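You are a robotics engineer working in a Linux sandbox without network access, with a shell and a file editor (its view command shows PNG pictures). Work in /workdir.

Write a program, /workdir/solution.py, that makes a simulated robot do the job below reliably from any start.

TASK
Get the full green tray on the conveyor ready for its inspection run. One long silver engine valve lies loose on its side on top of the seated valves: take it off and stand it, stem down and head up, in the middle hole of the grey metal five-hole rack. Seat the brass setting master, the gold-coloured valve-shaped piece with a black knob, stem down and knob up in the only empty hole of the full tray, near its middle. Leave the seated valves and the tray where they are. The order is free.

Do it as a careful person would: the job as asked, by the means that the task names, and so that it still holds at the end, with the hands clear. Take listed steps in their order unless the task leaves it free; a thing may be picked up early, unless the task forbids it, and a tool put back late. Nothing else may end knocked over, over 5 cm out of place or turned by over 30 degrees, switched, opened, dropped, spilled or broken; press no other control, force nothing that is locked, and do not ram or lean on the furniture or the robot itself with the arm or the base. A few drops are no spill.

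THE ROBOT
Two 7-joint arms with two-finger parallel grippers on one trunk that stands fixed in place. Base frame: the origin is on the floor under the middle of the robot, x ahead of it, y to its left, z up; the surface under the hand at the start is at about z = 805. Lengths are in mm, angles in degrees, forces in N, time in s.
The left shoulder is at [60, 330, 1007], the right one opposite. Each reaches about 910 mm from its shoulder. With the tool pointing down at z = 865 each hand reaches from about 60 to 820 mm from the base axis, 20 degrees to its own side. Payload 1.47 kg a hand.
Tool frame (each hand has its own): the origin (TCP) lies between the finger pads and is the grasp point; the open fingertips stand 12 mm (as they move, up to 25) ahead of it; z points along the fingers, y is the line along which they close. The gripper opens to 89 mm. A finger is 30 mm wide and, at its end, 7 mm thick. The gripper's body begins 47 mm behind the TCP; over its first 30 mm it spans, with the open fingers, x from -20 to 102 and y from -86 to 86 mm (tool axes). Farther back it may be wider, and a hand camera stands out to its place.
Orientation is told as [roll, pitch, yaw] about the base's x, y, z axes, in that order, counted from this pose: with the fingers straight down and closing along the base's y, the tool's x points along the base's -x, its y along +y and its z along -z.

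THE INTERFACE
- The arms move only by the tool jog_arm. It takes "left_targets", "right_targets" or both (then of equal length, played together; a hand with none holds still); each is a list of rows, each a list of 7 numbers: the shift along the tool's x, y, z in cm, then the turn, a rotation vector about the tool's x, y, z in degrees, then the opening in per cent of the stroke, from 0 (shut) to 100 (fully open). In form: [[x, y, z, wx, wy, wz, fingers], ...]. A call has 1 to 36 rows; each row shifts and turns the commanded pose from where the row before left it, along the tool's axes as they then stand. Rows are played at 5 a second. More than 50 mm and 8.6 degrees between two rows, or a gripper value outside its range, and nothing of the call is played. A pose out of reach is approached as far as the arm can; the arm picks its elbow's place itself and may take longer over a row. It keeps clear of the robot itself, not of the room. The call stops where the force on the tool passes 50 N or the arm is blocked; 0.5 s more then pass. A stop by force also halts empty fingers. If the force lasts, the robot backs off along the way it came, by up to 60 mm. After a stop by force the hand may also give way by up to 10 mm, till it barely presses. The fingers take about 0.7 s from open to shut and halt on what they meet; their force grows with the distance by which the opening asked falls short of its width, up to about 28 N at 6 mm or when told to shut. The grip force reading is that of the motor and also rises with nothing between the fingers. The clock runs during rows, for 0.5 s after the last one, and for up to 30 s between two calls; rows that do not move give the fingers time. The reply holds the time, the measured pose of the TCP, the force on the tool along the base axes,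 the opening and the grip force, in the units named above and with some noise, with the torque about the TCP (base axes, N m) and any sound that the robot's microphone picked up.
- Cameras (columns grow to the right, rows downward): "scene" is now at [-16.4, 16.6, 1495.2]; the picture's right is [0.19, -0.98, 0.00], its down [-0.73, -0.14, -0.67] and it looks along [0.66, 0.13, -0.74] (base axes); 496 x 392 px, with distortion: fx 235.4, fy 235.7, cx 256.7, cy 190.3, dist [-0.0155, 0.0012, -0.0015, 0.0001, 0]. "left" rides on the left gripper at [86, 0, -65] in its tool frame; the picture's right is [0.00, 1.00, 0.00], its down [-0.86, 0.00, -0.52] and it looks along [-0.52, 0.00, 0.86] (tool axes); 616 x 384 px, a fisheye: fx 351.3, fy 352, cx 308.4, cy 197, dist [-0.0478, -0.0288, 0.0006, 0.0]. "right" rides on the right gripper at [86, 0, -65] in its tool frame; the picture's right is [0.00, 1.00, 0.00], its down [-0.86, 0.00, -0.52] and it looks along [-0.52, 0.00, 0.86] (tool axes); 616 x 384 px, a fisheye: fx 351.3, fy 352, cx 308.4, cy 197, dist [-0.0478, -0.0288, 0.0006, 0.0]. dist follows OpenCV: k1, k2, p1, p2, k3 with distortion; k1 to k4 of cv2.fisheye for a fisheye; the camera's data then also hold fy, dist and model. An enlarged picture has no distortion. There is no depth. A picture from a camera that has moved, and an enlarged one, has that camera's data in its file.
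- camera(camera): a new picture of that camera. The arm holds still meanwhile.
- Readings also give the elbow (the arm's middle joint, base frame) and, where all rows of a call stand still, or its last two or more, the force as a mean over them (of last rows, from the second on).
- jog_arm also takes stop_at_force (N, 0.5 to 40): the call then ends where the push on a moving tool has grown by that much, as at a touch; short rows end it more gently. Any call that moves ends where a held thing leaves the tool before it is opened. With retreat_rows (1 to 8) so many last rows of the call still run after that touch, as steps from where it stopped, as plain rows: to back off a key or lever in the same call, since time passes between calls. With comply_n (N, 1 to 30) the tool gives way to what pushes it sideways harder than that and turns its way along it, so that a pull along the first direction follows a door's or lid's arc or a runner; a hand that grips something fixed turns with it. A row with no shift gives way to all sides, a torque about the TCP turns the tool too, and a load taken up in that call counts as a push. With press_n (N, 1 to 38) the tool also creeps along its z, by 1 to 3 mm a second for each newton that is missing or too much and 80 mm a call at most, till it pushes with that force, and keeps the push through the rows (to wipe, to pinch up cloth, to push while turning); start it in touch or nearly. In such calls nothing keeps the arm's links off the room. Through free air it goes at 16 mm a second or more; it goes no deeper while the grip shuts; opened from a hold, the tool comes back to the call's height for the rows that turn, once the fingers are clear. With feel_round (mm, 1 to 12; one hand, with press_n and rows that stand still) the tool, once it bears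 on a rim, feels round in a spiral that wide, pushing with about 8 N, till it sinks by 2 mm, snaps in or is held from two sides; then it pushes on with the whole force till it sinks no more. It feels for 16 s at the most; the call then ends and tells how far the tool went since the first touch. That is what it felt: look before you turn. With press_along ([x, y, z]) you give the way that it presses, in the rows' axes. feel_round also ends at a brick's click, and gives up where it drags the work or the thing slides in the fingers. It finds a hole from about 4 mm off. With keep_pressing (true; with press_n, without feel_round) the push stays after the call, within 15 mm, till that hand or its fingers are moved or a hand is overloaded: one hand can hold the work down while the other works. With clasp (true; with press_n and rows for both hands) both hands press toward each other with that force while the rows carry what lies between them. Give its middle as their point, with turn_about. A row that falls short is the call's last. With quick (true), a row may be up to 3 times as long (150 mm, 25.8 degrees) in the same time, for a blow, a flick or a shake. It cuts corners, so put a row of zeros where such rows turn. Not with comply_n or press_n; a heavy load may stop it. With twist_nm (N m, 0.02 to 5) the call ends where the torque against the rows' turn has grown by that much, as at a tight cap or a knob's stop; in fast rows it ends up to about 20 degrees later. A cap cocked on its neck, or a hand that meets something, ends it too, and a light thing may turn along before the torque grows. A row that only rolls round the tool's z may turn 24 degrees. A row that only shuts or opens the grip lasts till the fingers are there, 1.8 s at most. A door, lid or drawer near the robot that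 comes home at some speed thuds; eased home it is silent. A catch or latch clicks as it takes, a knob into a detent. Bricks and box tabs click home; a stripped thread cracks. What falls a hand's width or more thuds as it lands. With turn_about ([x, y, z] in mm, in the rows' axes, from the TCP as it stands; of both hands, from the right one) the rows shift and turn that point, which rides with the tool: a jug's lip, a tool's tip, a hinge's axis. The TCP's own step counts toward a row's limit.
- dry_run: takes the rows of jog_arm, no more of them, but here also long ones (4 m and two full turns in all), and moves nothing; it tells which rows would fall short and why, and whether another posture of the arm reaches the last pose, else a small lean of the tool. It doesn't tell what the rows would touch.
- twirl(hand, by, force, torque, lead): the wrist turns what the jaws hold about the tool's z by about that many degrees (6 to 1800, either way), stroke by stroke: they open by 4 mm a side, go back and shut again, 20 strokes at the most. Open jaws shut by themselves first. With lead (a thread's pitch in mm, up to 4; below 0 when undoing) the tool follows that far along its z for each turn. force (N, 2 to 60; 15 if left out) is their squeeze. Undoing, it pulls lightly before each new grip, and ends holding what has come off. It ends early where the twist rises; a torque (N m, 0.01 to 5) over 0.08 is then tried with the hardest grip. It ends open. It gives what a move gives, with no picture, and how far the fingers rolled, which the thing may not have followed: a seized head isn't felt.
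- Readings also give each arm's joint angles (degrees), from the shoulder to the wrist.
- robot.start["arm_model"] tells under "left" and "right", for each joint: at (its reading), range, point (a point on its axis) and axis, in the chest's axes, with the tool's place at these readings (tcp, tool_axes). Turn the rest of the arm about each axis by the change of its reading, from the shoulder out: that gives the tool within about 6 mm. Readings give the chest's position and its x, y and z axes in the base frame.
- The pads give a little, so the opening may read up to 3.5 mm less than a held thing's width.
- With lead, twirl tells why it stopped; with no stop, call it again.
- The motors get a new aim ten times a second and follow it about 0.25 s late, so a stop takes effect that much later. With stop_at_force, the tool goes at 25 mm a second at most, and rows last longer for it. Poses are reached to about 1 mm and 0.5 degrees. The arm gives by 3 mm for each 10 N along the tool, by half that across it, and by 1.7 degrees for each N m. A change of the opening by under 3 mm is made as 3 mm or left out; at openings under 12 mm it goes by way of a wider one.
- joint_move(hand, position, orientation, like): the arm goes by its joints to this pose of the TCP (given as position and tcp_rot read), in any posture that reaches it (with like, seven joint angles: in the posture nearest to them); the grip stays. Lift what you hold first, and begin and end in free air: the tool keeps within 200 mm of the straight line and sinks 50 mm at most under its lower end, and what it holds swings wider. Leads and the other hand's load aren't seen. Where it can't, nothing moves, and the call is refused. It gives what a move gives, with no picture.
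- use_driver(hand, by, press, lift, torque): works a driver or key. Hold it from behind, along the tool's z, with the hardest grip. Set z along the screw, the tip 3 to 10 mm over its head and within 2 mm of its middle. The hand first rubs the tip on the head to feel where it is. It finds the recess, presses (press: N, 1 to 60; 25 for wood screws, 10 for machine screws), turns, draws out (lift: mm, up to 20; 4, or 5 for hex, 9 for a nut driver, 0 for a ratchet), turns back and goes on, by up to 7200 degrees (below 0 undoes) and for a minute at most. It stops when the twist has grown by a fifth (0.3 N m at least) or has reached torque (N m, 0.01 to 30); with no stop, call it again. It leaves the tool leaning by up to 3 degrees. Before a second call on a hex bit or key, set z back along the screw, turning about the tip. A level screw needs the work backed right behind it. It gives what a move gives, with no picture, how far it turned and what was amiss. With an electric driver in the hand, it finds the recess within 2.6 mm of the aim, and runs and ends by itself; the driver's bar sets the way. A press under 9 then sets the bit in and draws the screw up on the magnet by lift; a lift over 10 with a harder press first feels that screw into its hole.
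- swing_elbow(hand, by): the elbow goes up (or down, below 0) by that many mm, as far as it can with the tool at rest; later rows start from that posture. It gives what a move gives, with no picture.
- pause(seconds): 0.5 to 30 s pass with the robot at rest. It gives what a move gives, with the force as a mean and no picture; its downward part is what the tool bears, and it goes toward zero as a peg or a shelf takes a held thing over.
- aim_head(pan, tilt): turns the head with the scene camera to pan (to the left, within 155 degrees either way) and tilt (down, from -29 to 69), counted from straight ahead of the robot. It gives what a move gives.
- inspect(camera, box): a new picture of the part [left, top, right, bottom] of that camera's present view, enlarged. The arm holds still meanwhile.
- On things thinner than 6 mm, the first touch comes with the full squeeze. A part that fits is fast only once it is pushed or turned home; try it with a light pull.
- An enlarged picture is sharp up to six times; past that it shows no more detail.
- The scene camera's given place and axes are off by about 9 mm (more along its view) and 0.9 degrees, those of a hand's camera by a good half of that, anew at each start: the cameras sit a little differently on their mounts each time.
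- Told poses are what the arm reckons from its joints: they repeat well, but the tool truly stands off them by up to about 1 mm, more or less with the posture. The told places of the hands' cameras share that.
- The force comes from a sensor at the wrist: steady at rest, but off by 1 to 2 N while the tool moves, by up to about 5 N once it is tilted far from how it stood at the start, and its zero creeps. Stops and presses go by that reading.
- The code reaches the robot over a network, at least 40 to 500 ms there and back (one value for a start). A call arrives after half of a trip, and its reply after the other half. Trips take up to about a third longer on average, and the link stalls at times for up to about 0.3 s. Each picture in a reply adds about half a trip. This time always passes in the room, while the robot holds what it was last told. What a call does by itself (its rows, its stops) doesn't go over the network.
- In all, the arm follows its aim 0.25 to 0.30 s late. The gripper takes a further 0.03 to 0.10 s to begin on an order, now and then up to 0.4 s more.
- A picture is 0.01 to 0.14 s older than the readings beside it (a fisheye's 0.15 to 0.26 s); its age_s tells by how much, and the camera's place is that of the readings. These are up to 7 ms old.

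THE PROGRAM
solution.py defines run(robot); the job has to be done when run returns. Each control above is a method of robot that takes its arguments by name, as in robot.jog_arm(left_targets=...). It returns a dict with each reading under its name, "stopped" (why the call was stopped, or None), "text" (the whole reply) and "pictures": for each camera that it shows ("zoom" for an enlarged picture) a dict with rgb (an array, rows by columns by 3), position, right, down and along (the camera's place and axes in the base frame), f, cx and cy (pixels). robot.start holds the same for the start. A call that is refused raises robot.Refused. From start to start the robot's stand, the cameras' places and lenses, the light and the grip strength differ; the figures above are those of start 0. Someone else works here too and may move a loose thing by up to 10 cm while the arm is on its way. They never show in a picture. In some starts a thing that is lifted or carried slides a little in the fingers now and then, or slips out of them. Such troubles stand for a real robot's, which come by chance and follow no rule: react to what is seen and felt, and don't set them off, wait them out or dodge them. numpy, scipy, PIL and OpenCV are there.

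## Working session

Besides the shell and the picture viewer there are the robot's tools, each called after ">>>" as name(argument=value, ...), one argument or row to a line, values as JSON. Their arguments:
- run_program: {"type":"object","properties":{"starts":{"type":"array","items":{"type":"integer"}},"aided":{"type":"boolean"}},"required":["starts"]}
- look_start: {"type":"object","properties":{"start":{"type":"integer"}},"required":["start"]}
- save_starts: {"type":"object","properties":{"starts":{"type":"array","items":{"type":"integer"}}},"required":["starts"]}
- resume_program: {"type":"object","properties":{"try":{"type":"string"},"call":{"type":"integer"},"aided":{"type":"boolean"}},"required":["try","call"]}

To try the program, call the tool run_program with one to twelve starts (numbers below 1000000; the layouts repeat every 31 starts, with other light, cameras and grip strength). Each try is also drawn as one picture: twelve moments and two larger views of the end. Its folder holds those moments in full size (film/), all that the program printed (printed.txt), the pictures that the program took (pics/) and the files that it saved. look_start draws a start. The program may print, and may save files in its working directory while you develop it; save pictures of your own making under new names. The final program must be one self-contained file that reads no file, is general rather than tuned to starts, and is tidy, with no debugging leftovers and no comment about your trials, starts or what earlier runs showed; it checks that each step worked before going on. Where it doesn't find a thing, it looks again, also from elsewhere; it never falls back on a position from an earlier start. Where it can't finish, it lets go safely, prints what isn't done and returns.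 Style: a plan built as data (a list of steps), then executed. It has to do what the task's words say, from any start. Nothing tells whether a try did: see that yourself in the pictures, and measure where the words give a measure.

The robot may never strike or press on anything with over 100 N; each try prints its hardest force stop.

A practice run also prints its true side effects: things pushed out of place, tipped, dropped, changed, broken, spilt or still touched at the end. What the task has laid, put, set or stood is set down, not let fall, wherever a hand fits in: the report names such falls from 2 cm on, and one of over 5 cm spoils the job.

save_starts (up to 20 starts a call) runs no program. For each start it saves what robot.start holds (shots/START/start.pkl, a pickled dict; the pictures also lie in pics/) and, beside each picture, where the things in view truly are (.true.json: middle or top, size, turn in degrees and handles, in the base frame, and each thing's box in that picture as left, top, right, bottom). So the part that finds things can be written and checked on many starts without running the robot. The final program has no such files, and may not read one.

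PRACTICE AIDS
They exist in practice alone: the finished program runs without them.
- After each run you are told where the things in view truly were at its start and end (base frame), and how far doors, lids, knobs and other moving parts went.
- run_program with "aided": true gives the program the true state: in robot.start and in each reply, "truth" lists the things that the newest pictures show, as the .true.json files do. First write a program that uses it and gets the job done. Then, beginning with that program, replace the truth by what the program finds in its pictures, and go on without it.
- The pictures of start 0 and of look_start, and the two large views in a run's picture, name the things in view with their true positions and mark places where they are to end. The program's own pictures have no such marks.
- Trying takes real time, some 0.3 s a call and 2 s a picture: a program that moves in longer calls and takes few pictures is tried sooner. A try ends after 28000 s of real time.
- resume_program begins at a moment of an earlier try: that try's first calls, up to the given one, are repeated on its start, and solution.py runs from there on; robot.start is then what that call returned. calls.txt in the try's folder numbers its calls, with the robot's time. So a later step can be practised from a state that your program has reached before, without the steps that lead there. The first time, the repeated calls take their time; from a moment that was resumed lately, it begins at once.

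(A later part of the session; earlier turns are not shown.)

View /workdir/pics/s.png

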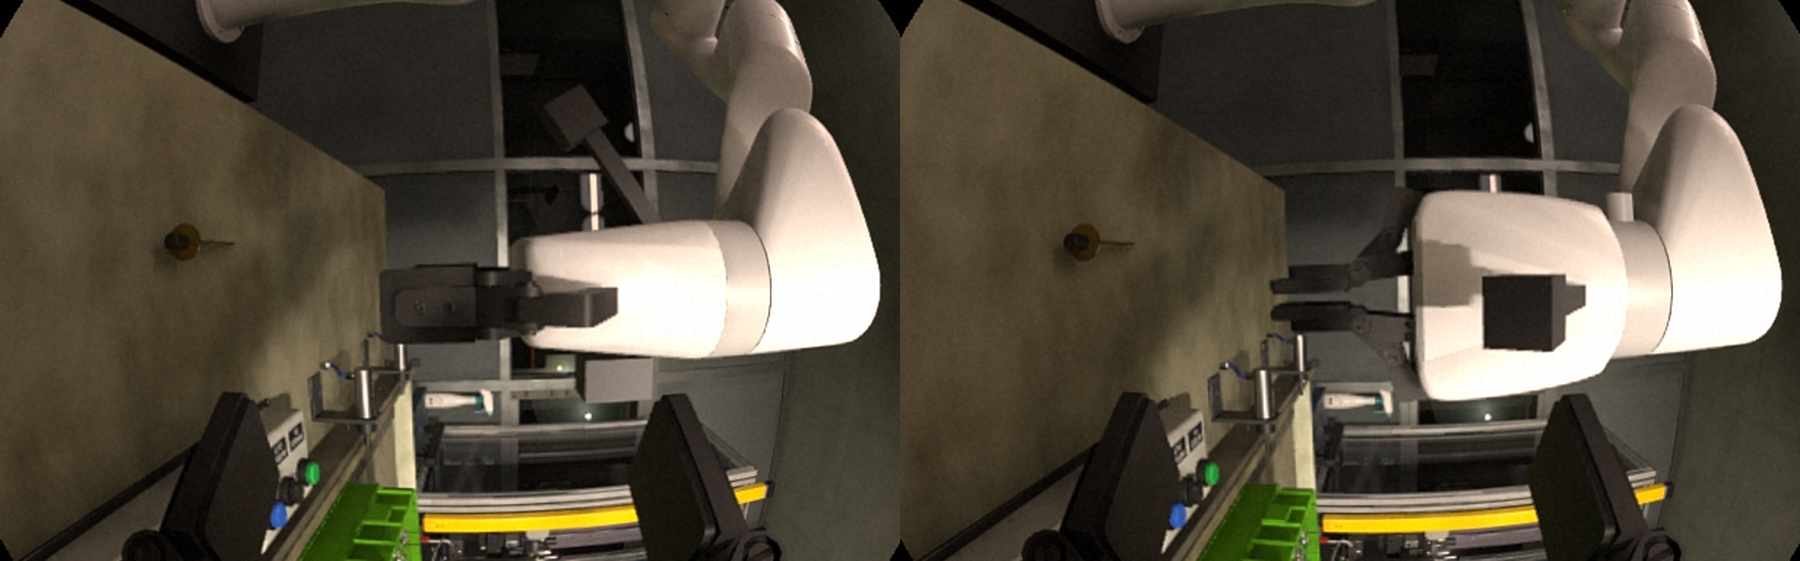

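```bash
cd /workdir/dev && cat > p_geom.py <<'E'
import cv2
import numpy as np
from scipy import ndimage, optimize
from scipy.spatial import cKDTree
from scipy.spatial.transform import Rotation

UP = np.array([0.0, 0.0, 1.0])
TOOL_DOWN = np.diag([-1.0, 1.0, -1.0])
SHOULDER = {"left": np.array([60.0, 330.0, 1007.0]), "right": np.array([60.0, -330.0, 1007.0])}
STROKE = 88.8
LENS_AT = np.array([86.0, 0.0, -65.0])
LENS_AXES = np.array([[0, 1, 0], [-0.8557, 0, -0.5175], [-0.5175, 0, 0.8557]]).T
BENCH_Z = 805.0


class Trouble(Exception):
    """A step did not work."""


def unit(v):
    v = np.asarray(v, float)
    return v / np.linalg.norm(v, axis=-1, keepdims=True)


def turn(vector):
    """Rotation matrix of a rotation vector in degrees."""
    return Rotation.from_rotvec(np.radians(vector)).as_matrix()


def turn_of(matrix):
    return np.degrees(Rotation.from_matrix(matrix).as_rotvec())


def turn_between(a, b):
    """The shortest rotation vector that takes direction a to direction b."""
    axis = np.cross(a, b)
    size = np.linalg.norm(axis)
    return axis / max(size, 1e-9) * np.degrees(np.arctan2(size, np.dot(a, b)))


def level(heading):
    return np.array([np.cos(np.radians(heading)), np.sin(np.radians(heading)), 0.0])


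def heading_of(v):
    return float(np.degrees(np.arctan2(v[1], v[0])))


def at_height(point, z):
    return np.array([point[0], point[1], z], float)


class Pose:
    """A frame: its origin p and its axes R (as columns)."""

    def __init__(self, p, R):
        self.p, self.R = np.array(p, float), np.array(R, float)

    @staticmethod
    def leaning(p, yaw, lean=0.0, toward=0.0):
        """Tool down and turned by yaw, then its fingers swung by lean toward a heading."""
        return Pose(p, turn(lean * level(toward - 90)) @ turn(yaw * UP) @ TOOL_DOWN)

    def swing_and_yaw(self):
        swing = turn_between(-UP, self.R[:, 2])
        return swing, heading_of(-turn(-swing) @ self.R[:, 0])

    def shifted(self, by):
        return Pose(self.p + by, self.R)

    def to_base(self, points):
        return np.asarray(points) @ self.R.T + self.p

    def to_own(self, points):
        return (np.asarray(points) - self.p) @ self.R

    def gap(self, other):
        return np.linalg.norm(self.p - other.p), np.linalg.norm(turn_of(self.R.T @ other.R))


class View:
    """A picture with its camera. mount = the camera's true shift and turn from its told place."""

    def __init__(self, picture, mount=np.zeros(6)):
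        self.rgb = picture["rgb"]
        self.focal = np.array([picture["f"], picture.get("fy", picture["f"])])
        self.centre = np.array([picture["cx"], picture["cy"]])
        self.fisheye = picture.get("model") == "fisheye"
        self.dist = np.array(picture.get("dist", np.zeros(5)), float)
        axes = np.column_stack([picture["right"], picture["down"], picture["along"]])
        self.told = Pose(picture["position"], Rotation.from_matrix(axes).as_matrix())
        self.size = np.array(self.rgb.shape[1::-1])
        self.remount(mount)

    def remount(self, mount):
        self.eye = Pose(self.told.to_base(mount[:3]), self.told.R @ turn(mount[3:]))

    def bend(self, slope):
        """Distance from the picture's centre, in focal lengths, of a ray with this slope."""
        k = self.dist
        if self.fisheye:
            a = np.arctan(slope)
            return a * (1 + k[0] * a ** 2 + k[1] * a ** 4 + k[2] * a ** 6)
        return slope * (1 + k[0] * slope ** 2 + k[1] * slope ** 4)

    def project(self, points):
        q = self.eye.to_own(points)
        flat = q[..., :2] / np.maximum(q[..., 2:], 1e-3)
        slope = np.linalg.norm(flat, axis=-1, keepdims=True) + 1e-12
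        return flat * self.bend(np.minimum(slope, 4.0)) / slope * self.focal + self.centre

    def rays(self, pixels):
        flat = (np.asarray(pixels, float) - self.centre) / self.focal
        radius = np.linalg.norm(flat, axis=-1, keepdims=True) + 1e-12
        slopes = np.tan(np.linspace(0, 1.3, 2000))
        flat = flat * np.interp(radius, self.bend(slopes), slopes) / radius
        return unit(np.concatenate([flat, np.ones_like(radius)], -1)) @ self.eye.R.T

    def on_level(self, pixels, z):
        rays = self.rays(pixels)
        return self.eye.p + rays * (z - self.eye.p[2]) / rays[..., 2:]

    def shows(self, points, margin=2):
        pixels = self.project(points)
        return np.all((pixels >= margin) & (pixels <= self.size - 1 - margin), axis=-1)

    def sample(self, points, image=None):
        """The picture's values at a 2-D array of points in the room."""
        pixels = self.project(points).astype(np.float32)
        image = self.rgb.astype(np.float32) if image is None else image
        return cv2.remap(image, pixels, None, cv2.INTER_LINEAR, borderMode=cv2.BORDER_REPLICATE)


def level_grid(centre, reach, step):
    """Points of a level square about centre; rows run along y, columns along x."""
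    ticks = np.arange(-reach, reach + step / 2, step)
    x, y = np.meshgrid(ticks, ticks)
    return np.asarray(centre, float) + np.stack([x, y, 0 * x], -1)
E
cat > p_robot.py <<'E'


class Rig:
    """The robot, driven by poses in the base frame."""

    def __init__(self, robot):
        self.robot = robot
        self.reading = robot.start
        self.aim = {hand: self.pose(hand) for hand in SHOULDER}
        self.fingers = {hand: self.opening(hand) for hand in SHOULDER}
        self.mount = {name: np.zeros(6) for name in ("left", "right", "scene")}

    def pose(self, hand):
        angles = Rotation.from_euler("xyz", self.reading[hand + "_tcp_rot"], degrees=True)
        return Pose(self.reading[hand + "_position"], angles.as_matrix() @ TOOL_DOWN)

    def opening(self, hand):
        return self.reading[hand + "_opening"]

    def path(self, hand, goals, step=40.0, angle=7.0):
        """Poses from the present aim through the goals, turning the way the wrist allows."""
        def arm_heading(pose):
            return heading_of(pose.to_base([0, 0, -200.0]) - SHOULDER[hand])

        here = self.aim[hand]
        swing, yaw = here.swing_and_yaw()
        wrist = self.reading[hand + "_joint angles"][6] * (1 if hand == "left" else -1)
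        yaw += 360 * round((arm_heading(here) + 180 + wrist - yaw) / 360)
        poses = []
        for goal in goals:
            new_swing, new_yaw = goal.swing_and_yaw()
            middle = yaw if here.gap(goal)[1] < 5 else arm_heading(goal) + 180
            new_yaw += 360 * round((middle - new_yaw) / 360)
            degrees = np.linalg.norm(new_swing - swing) + abs(new_yaw - yaw)
            count = int(max(np.ceil(here.gap(goal)[0] / step), np.ceil(degrees / angle), 1))
            for t in np.arange(1, count + 1) / count:
                R = turn(swing + t * (new_swing - swing)) @ turn((yaw + t * (new_yaw - yaw)) * UP)
                poses.append(Pose(here.p + t * (goal.p - here.p), R @ TOOL_DOWN))
            here, swing, yaw = goal, new_swing, new_yaw
        return poses

    def rows(self, hand, poses):
        percent = min(100.0, 100 * self.fingers[hand] / STROKE)
        return [[*map(float, a.to_own(b.p) / 10), *map(float, turn_of(a.R.T @ b.R)), percent]
                for a, b in zip([self.aim[hand]] + poses, poses)]

    def reaches(self, hand, goals):
        step, angle = 80.0, 20.0
        while len(poses := self.path(hand, goals, step, angle)) > 36:
            step, angle = step * 1.3, angle * 1.3
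        try:
            text = self.robot.dry_run(**{hand + "_targets": self.rows(hand, poses)})["text"]
        except self.robot.Refused:
            return False
        debug("dry", hand, text[:250])
        return "fall short" not in text

    def play(self, hand, poses, **options):
        """Plays the poses; returns why the arm stopped early, or None."""
        for first in range(0, len(poses), 36):
            part = poses[first:first + 36]
            self.reading = self.robot.jog_arm(**{hand + "_targets": self.rows(hand, part)}, **options)
            off, askew = self.pose(hand).gap(part[-1])
            stopped = self.reading["stopped"] or ("fell short" if off > 4 or askew > 2.5 else None)
            self.aim[hand] = self.pose(hand) if stopped else part[-1]
            debug("play", hand, part[-1].p.round(1), "off %.1f %.1f" % (off, askew), self.reading[hand + "_joint angles"], "F", self.reading[hand + "_contact_force"], "open", self.opening(hand), stopped, self.reading.get("sound", ""))
            if stopped:
                return stopped
        return None

    def move(self, hand, *goals, step=40.0, angle=7.0):
        stopped = self.play(hand, self.path(hand, goals, step, angle))
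        if stopped:
            raise Trouble(f"the {hand} arm did not get there: {stopped}")

    def set_fingers(self, hand, width):
        self.fingers[hand] = width
        self.play(hand, [self.aim[hand]] * 4)

    def picture(self, camera):
        reply = self.robot.camera(camera=camera)
        keep(camera, camera, reply, self)
        return View(reply["pictures"][camera], self.mount[camera])
E
cat > p_debug.py <<'E'


import pickle
LOG = []
def debug(*a):
    print("   ", *a)
def keep(kind, camera, reply, rig):
    import sys
    LOG.append(dict(kind=kind, camera=camera, pic=list(reply["pictures"].values())[0], truth=reply.get("truth"), mount=rig.mount[camera].copy(),
                    reading={k: v for k, v in rig.reading.items() if k not in ("pictures", "truth", "arm_model")}, by=sys._getframe(2).f_code.co_name))
    pickle.dump(LOG[-1], open("log%03d.pkl" % len(LOG), "wb"))
E
cat > probe.py <<'E'


def run(robot):
    rig = Rig(robot)
    T = {t["name"]: t for t in robot.start["truth"]}
    o = np.array(T["brass setting master"]["centre"]) - [360, 220, 814]
    P = lambda x, y, z, *a: Pose.leaning(o + [x, y, z], *a)
    rig.move("right", Pose.leaning([330, -330, 1130], -45))
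    for g in [P(580, 200, 1090, 20), P(600, 230, 1080, 75), P(620, 250, 1070, 120, 35, -20), P(720, 150, 1060, 180, 50, 0), P(700, 60, 1060, 240, 35, 0)]:
        if rig.reaches("left", [g]):
            rig.move("left", g); rig.picture("left")
    rig.move("left", Pose.leaning([330, 400, 1130], 90))
    rig.picture("scene")
    for g in [P(560, -30, 1110, 10), P(600, -30, 1110, -60, 30, 90), P(680, 60, 1100, -150, 55, 30), P(660, 60, 1100, -230, 25, 30), P(600, -30, 1100, -280)]:
        if rig.reaches("right", [g]):
            rig.move("right", g); rig.picture("right")
E
cat p_geom.py p_robot.py p_debug.py probe.py > ../solution.py
```

```text
(no output)
```

>>> run_program(
  starts=[0,2],
  aided=true,
)

```text
start 0: the program ran to its end; ended at 45 s after 33 calls; force stops 0; side effects: none; picture: runs/006_start0/film.png
truly, at the start (base frame, mm): long engine valve middle [770.0, 45.0, 938.0], turned 180.0 degrees; third rack hole top [315.0, -275.0, 813.0], turned 0.0 degrees; brass setting master middle [360.0, 220.0, 814.0], turned 0.0 degrees; gauge power button middle [455.0, -177.0, 857.0], slid to -0.0 (shut 0.0, open 4.0); gauge set button middle [455.0, -223.0, 857.0], slid to -0.0 (shut 0.0, open 4.0); leak tester flap middle [573.0, -360.0, 1016.0], turned to 100.0 degrees (shut 0.0, open 100.0); valve sample rack middle [315.0, -275.0, 826.0], turned 0.0 degrees; conveyor emergency stop middle [572.0, -50.0, 893.0], slid to 0.0 (shut 0.0, open 8.0); leak test button middle [445.0, -390.0, 851.0], slid to -0.0 (shut 0.0, open 4.0); power switch middle [578.0, 10.0, 872.0], turned to 90.0 degrees (shut 0.0, open 90.0); outfeed out button middle [578.0, 160.0, 865.0], slid to -0.0 (shut 0.0, open 4.0); outfeed in button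 middle [578.0, 205.0, 865.0], slid to -0.0 (shut 0.0, open 4.0); belt stop button middle [578.0, 115.0, 865.0], slid to -0.0 (shut 0.0, open 4.0); tray clamp switch middle [578.0, 65.0, 872.0], turned to 0.0 degrees (shut 0.0, open 90.0); infeed out button middle [578.0, 250.0, 865.0], slid to -0.0 (shut 0.0, open 4.0); infeed in button middle [578.0, 295.0, 865.0], slid to -0.0 (shut 0.0, open 4.0)
truly, at the end (base frame, mm): long engine valve middle [770.0, 45.0, 938.0], turned 180.0 degrees; third rack hole top [315.0, -275.0, 813.0], turned 0.0 degrees; brass setting master middle [360.0, 220.0, 814.0], turned 0.0 degrees; conveyor emergency stop middle [572.0, -50.0, 893.0], slid to 0.0 (shut 0.0, open 8.0); engine valve middle [679.0, -3.0, 882.0], turned 0.0 degrees; engine valve middle [702.0, -26.0, 882.0], turned 0.0 degrees; engine valve middle [679.0, 44.0, 882.0], turned 0.0 degrees; engine valve middle [702.0, 21.0, 882.0], turned 0.0 degrees; engine valve middle [725.0, -3.0, 882.0], turned 0.0 degrees; power switch middle [578.0, 10.0, 872.0], turned to 90.0 degrees (shut 0.0, open 90.0); engine valve middle [702.0, 68.0, 882.0], turned 0.0 degrees; engine valve middle [679.0, 91.0, 882.0], turned 0.0 degrees; engine valve middle [725.0, 44.0, 882.0], turned 0.0 degrees; engine valve middle [749.0, -26.0, 882.0], turned 0.0 degrees; tray clamp switch middle [578.0, 65.0, 872.0], turned to 0.0 degrees (shut 0.0, open 90.0); engine valve middle [749.0, 21.0, 882.0], turned 0.0 degrees
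truly, parts that move: gauge power button slides from 0 (shut) to 4 (open) mm: -0 at the start, -0 to -0 on the way, -0 at the end; gauge set button slides from 0 (shut) to 4 (open) mm: -0 at the start, -0 to -0 on the way, -0 at the end; leak tester flap turns from 0 (shut) to 100 (open) degrees: 100 at the start, 100 to 100 on the way, 100 at the end; conveyor emergency stop slides from 0 (shut) to 8 (open) mm: 0 at the start, 0 to 0 on the way, 0 at the end; leak test button slides from 0 (shut) to 4 (open) mm: -0 at the start, -0 to -0 on the way, -0 at the end; power switch turns from 0 (shut) to 90 (open) degrees: 90 at the start, 90 to 90 on the way, 90 at the end; outfeed out button slides from 0 (shut) to 4 (open) mm: -0 at the start, -0 to -0 on the way, -0 at the end; outfeed in button slides from 0 (shut) to 4 (open) mm: -0 at the start, -0 to -0 on the way, -0 at the end
    play right [ 330. -330. 1130.] off 0.6 0.2 [46.6, -45.9, -26.1, 122.3, -18.5, 99.8, -110.6] F [-0.3, 0.3, 0.2] open 88.8 None 
    dry left every row is in reach
    play left [ 580.  200. 1090.] off 1.0 0.1 [34.4, 13.2, -24.3, 81.4, 5.4, 86.5, -149.8] F [0.5, -0.6, 0.7] open 88.8 None 
    dry left every row is in reach
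    play left [ 600.  230. 1080.] off 0.8 0.2 [34.0, 16.4, -29.2, 79.7, 7.9, 85.9, -99.5] F [0.1, -0.1, 0.2] open 88.8 None 
    dry left every row is in reach
    play left [ 620.  250. 1070.] off 0.4 0.3 [36.5, -7.0, -29.1, 120.9, 8.1, 31.2, -58.9] F [0.2, 0.1, 0.6] open 88.8 None 
    dry left every row is in reach
    play left [ 720.  150. 1060.] off 0.4 0.2 [52.3, 16.5, -39.7, 107.8, -18.1, 11.6, 34.8] F [-0.2, -0.1, 0.4] open 88.8 None 
    dry left every row is in reach
    play left [ 700.   60. 1060.] off 0.3 0.3 [59.5, 25.6, -41.2, 88.4, 2.9, 39.5, 84.1] F [-0.1, 0.0, 0.3] open 88.8 None 
    play left [ 330.  400. 1130.] off 0.7 0.3 [64.8, -59.8, -36.4, 118.9, -33.7, 111.5, -59.6] F [0.2, -0.4, 0.1] open 88.8 None 
    dry right every row is in reach
    play right [ 560.  -30. 1110.] off 1.7 0.2 [52.7, 28.8, -35.7, 59.2, 16.6, 96.6, -167.5] F [0.3, -0.4, -0.7] open 88.8 None 
    dry right every row is in reach
    play right [ 600.  -30. 1110.] off 0.7 0.3 [49.4, 24.2, -42.6, 74.1, 46.0, 83.9, -113.5] F [0.0, 0.0, 0.2] open 88.8 None 
    dry right every row is in reach
    play right [ 680.   60. 1100.] off 0.4 0.3 [78.5, 30.8, -54.2, 92.7, 56.4, 18.2, -35.5] F [-0.3, -0.1, 0.7] open 88.8 None 
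    dry right every row is in reach
    play right [ 660.   60. 1100.] off 0.3 0.1 [67.1, 46.7, -67.9, 58.4, 49.5, 73.2, 63.8] F [-0.5, 0.2, 0.7] open 88.8 None 
    dry right every row is in reach
    play right [ 600.  -30. 1100.] off 1.0 0.1 [51.8, 48.5, -66.5, 39.4, 46.5, 108.9, 113.7] F [0.1, 0.0, 0.1] open 88.8 None

start 2: the program ran to its end; ended at 55 s after 33 calls; force stops 0; side effects: none; picture: runs/006_start2/film.png
truly, at the start (base frame, mm): long engine valve middle [720.0, -5.0, 938.0], turned 180.0 degrees; third rack hole top [265.0, -325.0, 813.0], turned 0.0 degrees; brass setting master middle [310.0, 170.0, 814.0], turned 0.0 degrees; gauge power button middle [405.0, -227.0, 857.0], slid to -0.0 (shut 0.0, open 4.0); gauge set button middle [405.0, -273.0, 857.0], slid to -0.0 (shut 0.0, open 4.0); leak tester flap middle [523.0, -410.0, 1016.0], turned to 100.0 degrees (shut 0.0, open 100.0); outfeed in button middle [528.0, 155.0, 865.0], slid to -0.0 (shut 0.0, open 4.0); outfeed out button middle [528.0, 110.0, 865.0], slid to -0.0 (shut 0.0, open 4.0); infeed out button middle [528.0, 200.0, 865.0], slid to -0.0 (shut 0.0, open 4.0); conveyor emergency stop middle [522.0, -100.0, 893.0], slid to 0.0 (shut 0.0, open 8.0); belt stop button middle [528.0, 65.0, 865.0], slid to -0.0 (shut 0.0, open 4.0); infeed in button middle [528.0, 245.0, 865.0], slid to -0.0 (shut 0.0, open 4.0); tray clamp switch middle [528.0, 15.0, 872.0], turned to 0.0 degrees (shut 0.0, open 90.0); engine valve middle [629.0, 135.0, 882.0], turned 0.0 degrees; engine valve middle [629.0, 182.0, 882.0], turned 0.0 degrees; engine valve middle [629.0, 88.0, 882.0], turned 0.0 degrees
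truly, at the end (base frame, mm): long engine valve middle [720.0, -5.0, 938.0], turned 180.0 degrees; third rack hole top [265.0, -325.0, 813.0], turned 0.0 degrees; brass setting master middle [310.0, 170.0, 814.0], turned 0.0 degrees; conveyor emergency stop middle [522.0, -100.0, 893.0], slid to 0.0 (shut 0.0, open 8.0); engine valve middle [629.0, -53.0, 882.0], turned 0.0 degrees; engine valve middle [652.0, -76.0, 882.0], turned 0.0 degrees; engine valve middle [629.0, -6.0, 882.0], turned 0.0 degrees; engine valve middle [652.0, -29.0, 882.0], turned 0.0 degrees; engine valve middle [675.0, -53.0, 882.0], turned 0.0 degrees; power switch middle [528.0, -40.0, 872.0], turned to 90.0 degrees (shut 0.0, open 90.0); engine valve middle [652.0, 18.0, 882.0], turned 0.0 degrees; engine valve middle [629.0, 41.0, 882.0], turned 0.0 degrees; engine valve middle [675.0, -6.0, 882.0], turned 0.0 degrees; engine valve middle [699.0, -76.0, 882.0], turned 0.0 degrees; tray clamp switch middle [528.0, 15.0, 872.0], turned to 0.0 degrees (shut 0.0, open 90.0); engine valve middle [699.0, -29.0, 882.0], turned 0.0 degrees
truly, parts that move: gauge power button slides from 0 (shut) to 4 (open) mm: -0 at the start, -0 to -0 on the way, -0 at the end; gauge set button slides from 0 (shut) to 4 (open) mm: -0 at the start, -0 to -0 on the way, -0 at the end; leak tester flap turns from 0 (shut) to 100 (open) degrees: 100 at the start, 100 to 100 on the way, 100 at the end; outfeed in button slides from 0 (shut) to 4 (open) mm: -0 at the start, -0 to -0 on the way, -0 at the end; outfeed out button slides from 0 (shut) to 4 (open) mm: -0 at the start, -0 to -0 on the way, -0 at the end; infeed out button slides from 0 (shut) to 4 (open) mm: -0 at the start, -0 to -0 on the way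, -0 at the end; conveyor emergency stop slides from 0 (shut) to 8 (open) mm: 0 at the start, 0 to 0 on the way, 0 at the end; belt stop button slides from 0 (shut) to 4 (open) mm: -0 at the start, -0 to -0 on the way, -0 at the end
    play right [ 330. -330. 1130.] off 0.3 0.3 [45.8, -45.7, -25.6, 122.4, -18.1, 99.6, -110.9] F [0.0, 0.1, 0.1] open 88.8 None 
    dry left every row is in reach
    play left [ 530.  150. 1090.] off 0.4 0.2 [57.3, 6.4, -39.1, 90.8, 3.9, 84.1, -141.9] F [-0.7, 0.0, -0.7] open 88.8 None 
    dry left every row is in reach
    play left [ 550.  180. 1080.] off 1.3 0.3 [55.2, 8.8, -42.1, 90.1, 5.7, 83.1, -92.3] F [-0.3, -0.3, -0.5] open 88.8 None 
    dry left every row is in reach
    play left [ 570.  200. 1070.] off 1.0 0.3 [54.4, -17.9, -38.3, 128.6, -14.7, 31.2, -36.0] F [-0.3, 0.8, -0.4] open 88.8 None 
    dry left every row is in reach
    play left [ 670.  100. 1060.] off 0.6 0.2 [48.9, 9.0, -28.5, 111.3, -44.7, 18.6, 60.3] F [-0.2, 0.0, -0.3] open 88.8 None 
    dry left every row is in reach
    play left [ 650.   10. 1060.] off 0.7 0.3 [53.7, 18.1, -24.3, 93.0, -16.5, 41.1, 102.1] F [-0.2, 0.1, -0.3] open 88.8 None 
    play left [ 330.  400. 1130.] off 0.2 0.4 [59.5, -57.0, -35.6, 119.5, -31.2, 108.6, -63.0] F [0.0, -0.2, 0.0] open 88.8 None 
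    dry right every row is in reach
    play right [ 510.  -80. 1110.] off 0.5 0.2 [62.9, 10.3, -38.6, 83.2, 6.4, 88.6, -165.3] F [-0.6, 0.2, -0.3] open 88.8 None 
    dry right every row is in reach
    play right [ 550.  -80. 1110.] off 0.9 0.2 [59.3, 8.6, -48.1, 92.1, 36.5, 78.0, -114.6] F [-0.7, -0.9, 0.0] open 88.8 None 
    dry right every row is in reach
    play right [ 630.   10. 1100.] off 1.7 0.2 [77.1, 9.7, -45.6, 113.4, 27.2, 5.2, -20.2] F [0.3, -0.1, 0.6] open 88.8 None 
    dry right every row is in reach
    play right [ 610.   10. 1100.] off 0.3 0.2 [82.1, 26.3, -65.1, 85.1, 30.3, 59.6, 64.9] F [-0.1, -0.1, 0.0] open 88.8 None 
    dry right every row is in reach
    play right [ 550.  -80. 1100.] off 0.9 0.2 [75.7, 31.3, -72.6, 73.7, 29.9, 95.0, 108.7] F [-0.3, 0.1, -0.2] open 88.8 None
```

```bash
cd /workdir/dev && cat > p_debug.py <<'E'


import pickle
LOG = []
def debug(*a):
    with open("debug.txt", "a") as f:
        print(*a, file=f)
def keep(kind, camera, reply, rig):
    import sys
    names, f = [], sys._getframe(2)
    while f and len(names) < 4:
        names.append(f.f_code.co_name); f = f.f_back
    LOG.append(dict(kind=kind, camera=camera, pic=list(reply["pictures"].values())[0], truth=reply.get("truth"), mount=rig.mount[camera].copy(),
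                    reading={k: v for k, v in rig.reading.items() if k not in ("pictures", "truth", "arm_model")}, by=names))
    debug("pic", len(LOG), kind, camera, names[:3], [(t["name"][:5], t["centre"], t["yaw"], t["tilt"]) for t in reply.get("truth") or [] if t["name"] in ("long engine valve", "brass setting master", "valve sample rack")])
    pickle.dump(LOG[-1], open("log%03d.pkl" % len(LOG), "wb"))
E
cat > util.py <<'E'
import glob,pickle,sys,os,numpy as np,cv2
from PIL import Image
def load(run):
    d=glob.glob(f'/workdir/runs/{run}*')[0]
    return [pickle.load(open(f,'rb')) for f in sorted(glob.glob(d+'/log*.pkl'))]
def show(ims,cols=3,w=None,out='/workdir/pics/s.png'):
    ims=[np.clip(i,0,255).astype(np.uint8) for i in ims]
    ims=[Image.fromarray(i).convert('RGB') for i in ims]
    if w: ims=[i.resize((w,int(i.height*w/i.width)),Image.LANCZOS) for i in ims]
    cw=max(i.width for i in ims); rows=[ims[i:i+cols] for i in range(0,len(ims),cols)]
    W=Image.new('RGB',(cw*min(cols,len(ims)),sum(max(i.height for i in r) for r in rows))); y=0
    for r in rows:
        for k,i in enumerate(r): W.paste(i,(k*cw,y))
        y+=max(i.height for i in r)
    W.save(out)
np.set_printoptions(precision=2,suppress=True,linewidth=200)
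E
cat > t1.py <<'E'
from util import *
from p_geom import *
L=load('006_start2')
ims=[]
for l in L:
    v=View(l['pic']); ims.append(v.rgb)
v=View(L[3]['pic']); ims.append(v.sample(level_grid([750,100,930],250,1))[60:444])
show(ims,4,480)
E
python3 t1.py
```

```text
(no output)
```

View /workdir/pics/s.png

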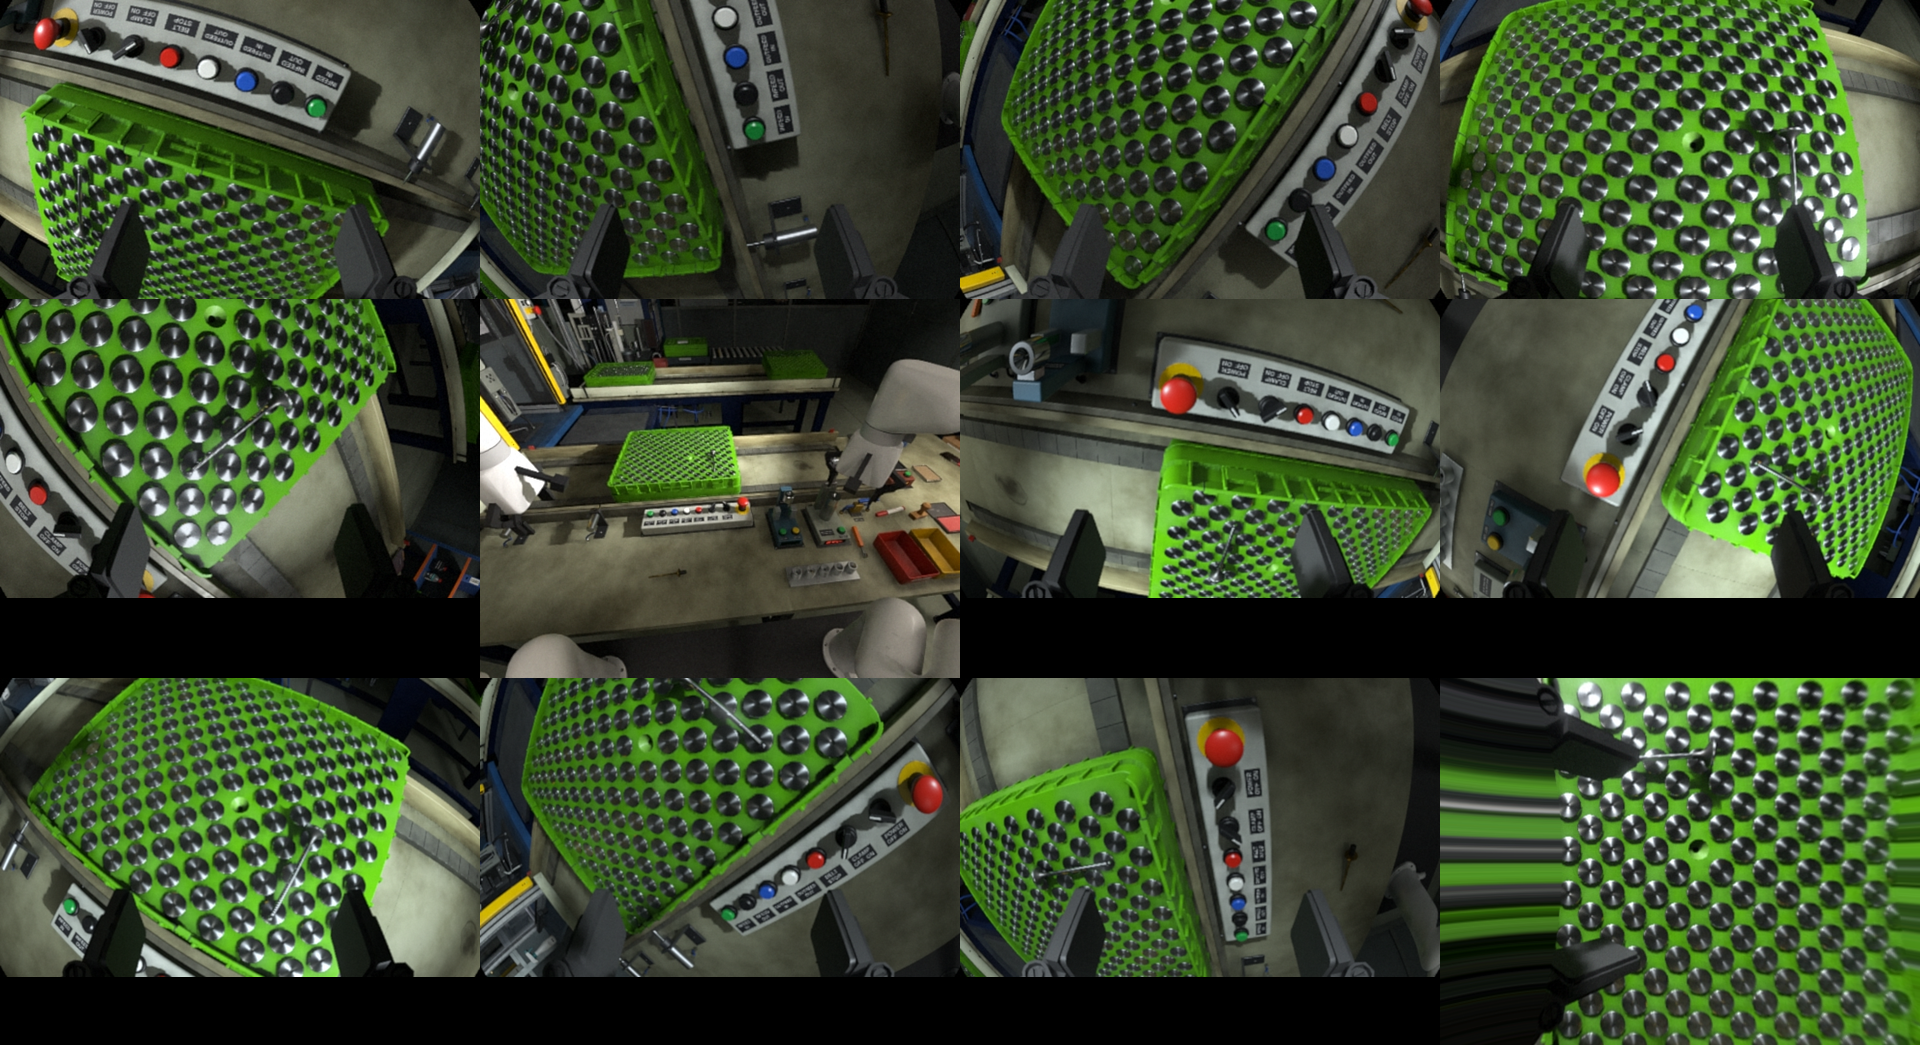

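```bash
cd /workdir/dev && cat > t1.py <<'E'
from util import *
from p_geom import *
def greenness(rgb):
    r,g,b=np.moveaxis(cv2.GaussianBlur(rgb.astype(np.float32),(0,0),.7),-1,0)
    return (g-.5*(r+b))/(g+8)
ims=[]
for run,c,ks in(('006_start2',[750,100,930],(3,8)),('006_start0',[800,150,930],(3,8))):
  L=load(run)
  for k in ks:
    v=View(L[k]['pic']); G=level_grid(np.array(c)-[30,40,0],110,.5)
    ims.append(v.sample(G)); g=v.sample(G,greenness(v.rgb)); ims.append(np.clip(g*350+30,0,255))
    print(np.percentile(g,[5,25,50,75,95]))
show(ims,4)
E
python3 t1.py
```

```text
[0.01 0.04 0.22 0.52 0.6 ]
[0.02 0.07 0.36 0.56 0.62]
[0.02 0.05 0.23 0.53 0.6 ]
[-0.    0.04  0.35  0.54  0.59]
```

View /workdir/pics/s.png

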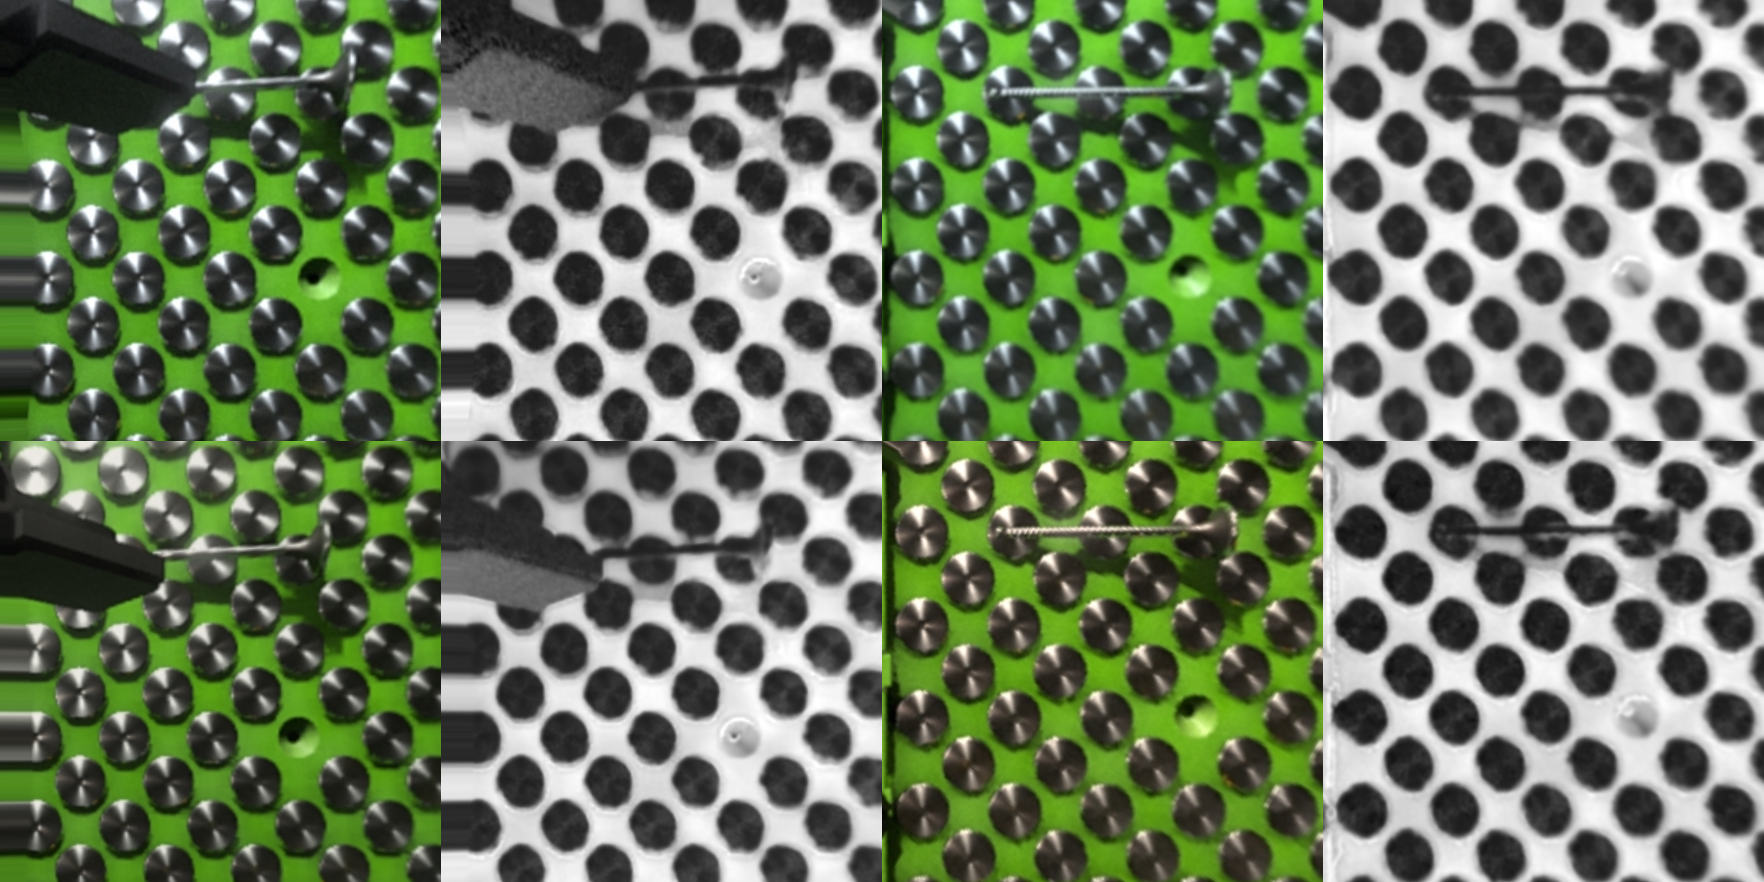

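```bash
cd /workdir/dev && cat > p_tray.py <<'E'


HEADS_ABOVE_BENCH = 125.0
HEAD_RADIUS = 14.0
HEAD_SPACING = 33.1


def greenness(rgb):
    """About 0.55 on the tray's plastic, in light or shade, and 0 on metal."""
    r, g, b = np.moveaxis(cv2.GaussianBlur(rgb.astype(np.float32), (0, 0), 0.7), -1, 0)
    return (g - 0.5 * (r + b)) / (g + 8)


def metal_map(view, grid):
    """1 where the level grid shows something other than green plastic, 0 on the plastic."""
    green = view.sample(grid, greenness(view.rgb))
    plastic = green[green > 0.3]
    full = np.median(plastic) if plastic.size > 100 else 0.55
    return np.clip(0.5 + (0.58 - green / full) * 2.5, 0, 1)


def find_heads(view, centre):
    """Pixels of the middles of those seated heads that are seen whole and from well above."""
    grid = level_grid(centre, 300, 1.0)
    labels, count = ndimage.label(metal_map(view, grid) > 0.5)
    middles = []
    for number, box in enumerate(ndimage.find_objects(labels), 1):
        points = grid[box][labels[box] == number]
        if not 400 < len(points) < 760:
            continue
        middle = points.mean(0)
        spread = np.linalg.norm(points - middle, axis=1).max()
        round_ = spread < 1.17 * np.sqrt(len(points) / np.pi)
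        if round_ and unit(view.eye.p - middle)[2] > 0.62 and view.shows(points).all():
            middles.append(middle)
    return view.project(np.reshape(middles, (-1, 3)))


def fit_mounts(sights, centre):
    """Makes the heads seen from many poses agree. sights = [(camera, view)].

    Returns the mount of each camera and the places of the heads."""
    cameras = sorted({camera for camera, _ in sights})
    pixels = [find_heads(view, centre) for _, view in sights]

    def places(x):
        for camera, view in sights:
            view.remount(x[1 + 6 * cameras.index(camera):][:6])
        return [view.on_level(seen, x[0]) for (_, view), seen in zip(sights, pixels)]

    def group(x):
        """Numbers the heads, so that the same head has one number in all views."""
        known, numbers = np.zeros((0, 3)), []
        for points in places(x):
            if len(known) and len(points):
                distance, nearest = cKDTree(known).query(points)
                shift = np.median((known[nearest] - points)[distance < 17], axis=0) if (distance < 17).sum() > 4 else 0
                points = points + shift
                distance, nearest = cKDTree(known).query(points)
            else:
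                distance, nearest = np.full(len(points), np.inf), np.zeros(len(points), int)
            new = distance > 12
            nearest[new] = len(known) + np.arange(new.sum())
            known = np.vstack([known, points[new]])
            numbers.append(nearest)
        return np.concatenate(numbers)

    def spread(x, numbers):
        points = np.vstack(places(x))
        means = np.column_stack([np.bincount(numbers, axis) / np.bincount(numbers) for axis in points.T])
        return (points - means[numbers])[:, :2], means

    x = start = np.r_[centre[2], np.zeros(6 * len(cameras))]
    likely = np.r_[ZPRIOR, np.tile([3, 3, 3, 0.4, 0.4, 0.4], len(cameras))]
    for _ in range(2):
        numbers = group(x)
        x = optimize.least_squares(lambda x: np.r_[spread(x, numbers)[0].ravel(), 3 * (x - start) / likely],
                                   x, loss="soft_l1", f_scale=1.5).x
    misfit, heads = spread(x, numbers)
    misfit = np.median(np.linalg.norm(misfit, axis=1))
    return dict(zip(cameras, x[1:].reshape(-1, 6))), heads, misfit, places(x)
ZPRIOR=5
E
cat > t2.py <<'E'
from util import *
exec(open('p_geom.py').read()+open('p_tray.py').read())
import time
for run,o in(('006_start2',[-50,-50,0]),('006_start0',[0,0,0])):
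  L=load(run); o=np.array(o); c=o+[820,180,930]
  T=np.array([t['centre'] for l in L for t in l['truth'] if t['name']=='engine valve'])-o
  S=[(l['camera'],View(l['pic'])) for l in L if l['camera']!='scene']
  for SS in (S,S[:5],S[5:]):
    t=time.time()
    m,heads,mis,pl=fit_mounts(SS,c)
    print(m,len(heads),'z',heads[0,2].round(2),'mis',mis.round(2),time.time()-t)
    for p in pl:
        q=(p-o)[:,:2]; i=np.round((q[:,0]-678.75)/23.33); j=np.round((q[:,1]-138.2)/23.5)
        e=q-np.c_[678.75+23.33*i,138.2+23.5*j]; print('   ',len(p),e.mean(0),e.std(0))
  for ax,o0,pp in((0,678.75,23.33),(1,138.2,23.5)):
    u=np.unique(T[:,ax]); print(u, np.polyfit(np.round((u-o0)/pp),u,1))
E
python3 t2.py
```

```text
{'left': array([-0.  ,  0.41, -4.  , -0.33, -0.24, -0.  ]), 'right': array([ 0.89, -2.58, -2.21, -0.01,  0.14, -0.07])} 109 z 927.45 mis 0.28 2.5725204944610596
    20 [0.84 1.3 ] [0.26 0.23]
    40 [0.73 1.43] [0.38 0.5 ]
    43 [0.68 1.54] [0.17 0.26]
    85 [0.66 1.38] [0.3  0.45]
    30 [1.01 1.48] [0.18 0.43]
    8 [0.47 0.39] [0.31 0.22]
    27 [0.39 1.74] [0.29 0.29]
    75 [0.61 1.29] [0.31 0.24]
    35 [0.46 1.72] [0.23 0.32]
    15 [0.09 1.07] [0.27 0.18]
{'left': array([-0.06,  0.28, -3.73, -0.32, -0.22, -0.04])} 102 z 927.01 mis 0.2 0.8236334323883057
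    20 [0.94 1.35] [0.33 0.21]
    36 [0.87 1.61] [0.34 0.46]
    40 [0.99 1.54] [0.14 0.3 ]
    85 [1.02 1.42] [0.31 0.46]
    31 [1.23 1.46] [0.23 0.43]
{'right': array([ 1.66, -1.81, -2.74,  0.03,  0.03, -0.03])} 81 z 929.4 mis 0.24 0.8417692184448242
    7 [-0.66  0.11] [0.3 0.3]
    28 [-0.2  0.6] [0.34 0.36]
    78 [-0.6   0.28] [0.63 0.56]
    35 [-0.39  0.64] [0.37 0.31]
    16 [-0.65  0.33] [0.41 0.33]
[679. 702. 725. 749. 772.] [ 23.3 678.8]
[-26.  -3.  21.  44.  68.  91. 115. 138. 162. 185. 209. 232. 256. 279. 303. 326. 373. 420.] [ 23.49 138.24]
{'left': array([ 6.49, -9.15, -9.55, -0.24,  0.01, -0.24]), 'right': array([-1.17, -0.74, -0.78, -0.02,  0.07, -0.28])} 111 z 923.81 mis 0.44 2.085155487060547
    20 [-0.1   3.24] [0.16 0.39]
    35 [1.36 3.88] [0.43 0.9 ]
    49 [1.57 3.73] [0.49 1.06]
    89 [1.71 3.73] [0.72 1.46]
    37 [1.9 2.2] [1.02 0.81]
    9 [3.66 1.12] [0.3 0.7]
    32 [0.57 2.32] [0.36 1.08]
    85 [1.89 3.17] [0.88 1.35]
    42 [1.33 2.6 ] [0.8  0.71]
    18 [0.81 2.48] [0.34 0.35]
{'left': array([  5.53,  -8.89, -10.26,  -0.3 ,   0.16,  -0.22])} 109 z 925.61 mis 0.31 0.9822590351104736
    18 [-0.92  3.26] [0.22 0.49]
    35 [0.63 3.68] [0.41 0.53]
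    47 [0.45 3.72] [0.16 0.67]
    93 [0.43 3.52] [0.29 0.76]
    36 [0.75 2.49] [0.58 0.52]
{'right': array([-0.34,  0.72, -2.27, -0.03,  0.02, -0.32])} 87 z 929.79 mis 0.33 0.5614798069000244
    8 [0.13 0.66] [0.19 0.12]
    31 [-1.47 -0.68] [0.44 0.41]
    84 [-1.7  -0.43] [0.56 1.03]
    42 [-1.24 -0.85] [0.49 0.76]
    19 [-2.    0.57] [0.4  0.68]
[679. 702. 725. 749. 772.] [ 23.3 678.8]
[-26.  -3.  21.  44.  68.  91. 115. 138. 162. 185. 209. 232. 256. 279. 303. 326. 420.] [ 23.49 138.25]
```

```bash
cd /workdir/dev && cat > t3.py <<'E'
from util import *
exec(open('p_geom.py').read()+open('p_tray.py').read())
for run,o in(('006_start2',[-50,-50,0]),('006_start0',[0,0,0])):
  L=load(run); o=np.array(o); c=o+[820,180,930]
  S=[(l['camera'],View(l['pic'])) for l in L if l['camera']!='scene']
  m,heads,mis,pl=fit_mounts(S,c)
  for cam,v in S:
    px=find_heads(v,heads.mean(0)); q=v.on_level(px,heads[0,2])-o
    i=np.round((q[:,0]-678.8)/23.3); j=np.round((q[:,1]-138.25)/23.5)
    P=np.c_[678.8+23.3*i,138.25+23.5*j,0*i+929]+o
    f0=v.focal.copy(); c0=v.centre.copy()
    def res(x):
        v.remount(x[:6]); v.focal=f0*(1+(x[6] if len(x)>6 else 0)/100); v.centre=c0+(x[7:9] if len(x)>6 else 0)
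        return (v.project(P)-px).ravel()
    a=optimize.least_squares(res,np.zeros(6),loss='soft_l1',f_scale=.3); b=optimize.least_squares(res,np.zeros(9),loss='soft_l1',f_scale=.3)
    print(cam,len(P),a.x,a.fun.std().round(2),'|',b.x,b.fun.std().round(2))
E
python3 t3.py
```

```text
left 21 [-1.01  0.18 -6.04 -0.33 -0.19  0.07] 0.2 | [-2.78 -0.82 -6.   -1.66  1.66 -0.18  0.23  9.63  6.83] 0.18
left 37 [ 0.24 -0.31 -7.19 -0.4  -0.13  0.03] 0.25 | [-2.05  0.47 -3.26  0.22 -0.43  0.18 -1.59 -4.68 -2.81] 0.23
left 39 [ 0.66 -1.05 -6.09 -0.48 -0.22  0.01] 0.23 | [-0.68 -1.59 -1.15 -0.19 -0.03  0.04 -1.74 -0.61 -2.44] 0.2
left 81 [ 2.76 -0.51 -5.71 -0.54 -0.47 -0.04] 0.25 | [ 2.39 -0.43 -4.25 -0.24 -0.18 -0.02 -0.41  1.33 -1.66] 0.21
left 29 [ 2.18  1.38 -5.44 -0.59 -0.49 -0.21] 0.33 | [ 2.35  0.85 -3.81 -0.58 -0.89 -0.28 -0.68 -2.06 -0.86] 0.33
right 8 [-0.58  0.49 -4.32  0.42  0.26 -0.36] 0.13 | [-3.55  1.09  2.1  -0.24  3.84 -0.62 -1.56 18.45  4.43] 0.13
right 28 [ 1.77 -1.14 -3.77 -0.01 -0.09 -0.12] 0.2 | [ 2.05 -1.02 -4.49  0.03 -0.53 -0.17  0.13 -2.27 -0.18] 0.19
right 75 [ 1.84 -2.97 -4.05 -0.15  0.1  -0.12] 0.23 | [ 1.48 -3.22 -2.13 -0.12  0.24 -0.12 -0.53  0.45 -0.43] 0.22
right 35 [ 0.24 -2.76 -4.15 -0.06  0.37  0.01] 0.25 | [ 0.92 -2.21 -2.2  -0.65 -0.47 -0.16 -0.49 -4.36  4.33] 0.24
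right 16 [ 0.59 -0.1  -5.58  0.44  0.27  0.04] 0.14 | [  1.23   1.74  -3.07   1.11  -1.72   0.13  -0.92 -11.32  -1.88] 0.13
left 19 [  4.96  -6.28 -13.53  -0.11  -0.26  -0.18] 0.16 | [  3.43  -8.18 -15.13  -1.1    1.69  -0.43   0.72  10.5    3.92] 0.15
left 37 [  5.8   -7.56 -13.83   0.24  -0.01  -0.14] 0.28 | [  6.09  -7.96 -15.13   0.18   0.47  -0.09   0.45   3.14  -0.33] 0.27
left 46 [  6.7   -9.35 -12.46   0.12   0.08  -0.22] 0.23 | [ 5.97 -9.81 -8.72 -0.02 -0.27 -0.24 -1.23 -2.99  0.29] 0.19
left 92 [  9.37  -8.7  -11.89  -0.13   0.04  -0.23] 0.21 | [  9.1   -8.58 -10.96   0.03   0.25  -0.22  -0.26   0.9   -0.81] 0.2
left 37 [  9.25  -5.88 -10.71  -0.21  -0.16  -0.17] 0.28 | [ 9.64 -6.41 -9.87 -0.14 -0.81 -0.27 -0.43 -3.37 -1.21] 0.27
right 9 [-2.23 -2.54 -0.76 -0.48  0.24 -0.29] 0.08 | [  5.44  -3.8   -2.51   0.42  -8.38   0.34   0.75 -44.99  -6.94] 0.06
right 31 [ 0.16 -0.84 -2.98 -0.29  0.05 -0.23] 0.16 | [ 0.99 -1.7  -1.77 -0.61 -0.2  -0.2  -0.43 -0.58  1.03] 0.15
right 83 [ 0.03 -2.16 -3.67 -0.37  0.07 -0.22] 0.23 | [-0.18 -2.45 -2.07 -0.31  0.12 -0.22 -0.44  0.08 -0.7 ] 0.22
right 40 [-2.04 -1.73 -3.64 -0.43  0.2  -0.28] 0.22 | [-1.77 -1.32 -1.24 -0.77 -0.51 -0.41 -0.7  -4.07  2.55] 0.2
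right 19 [-2.22  0.38 -5.    0.03  0.21 -0.2 ] 0.11 | [-1.6   0.9  -3.91  0.05 -0.76 -0.22 -0.33 -5.14  0.5 ] 0.11
```

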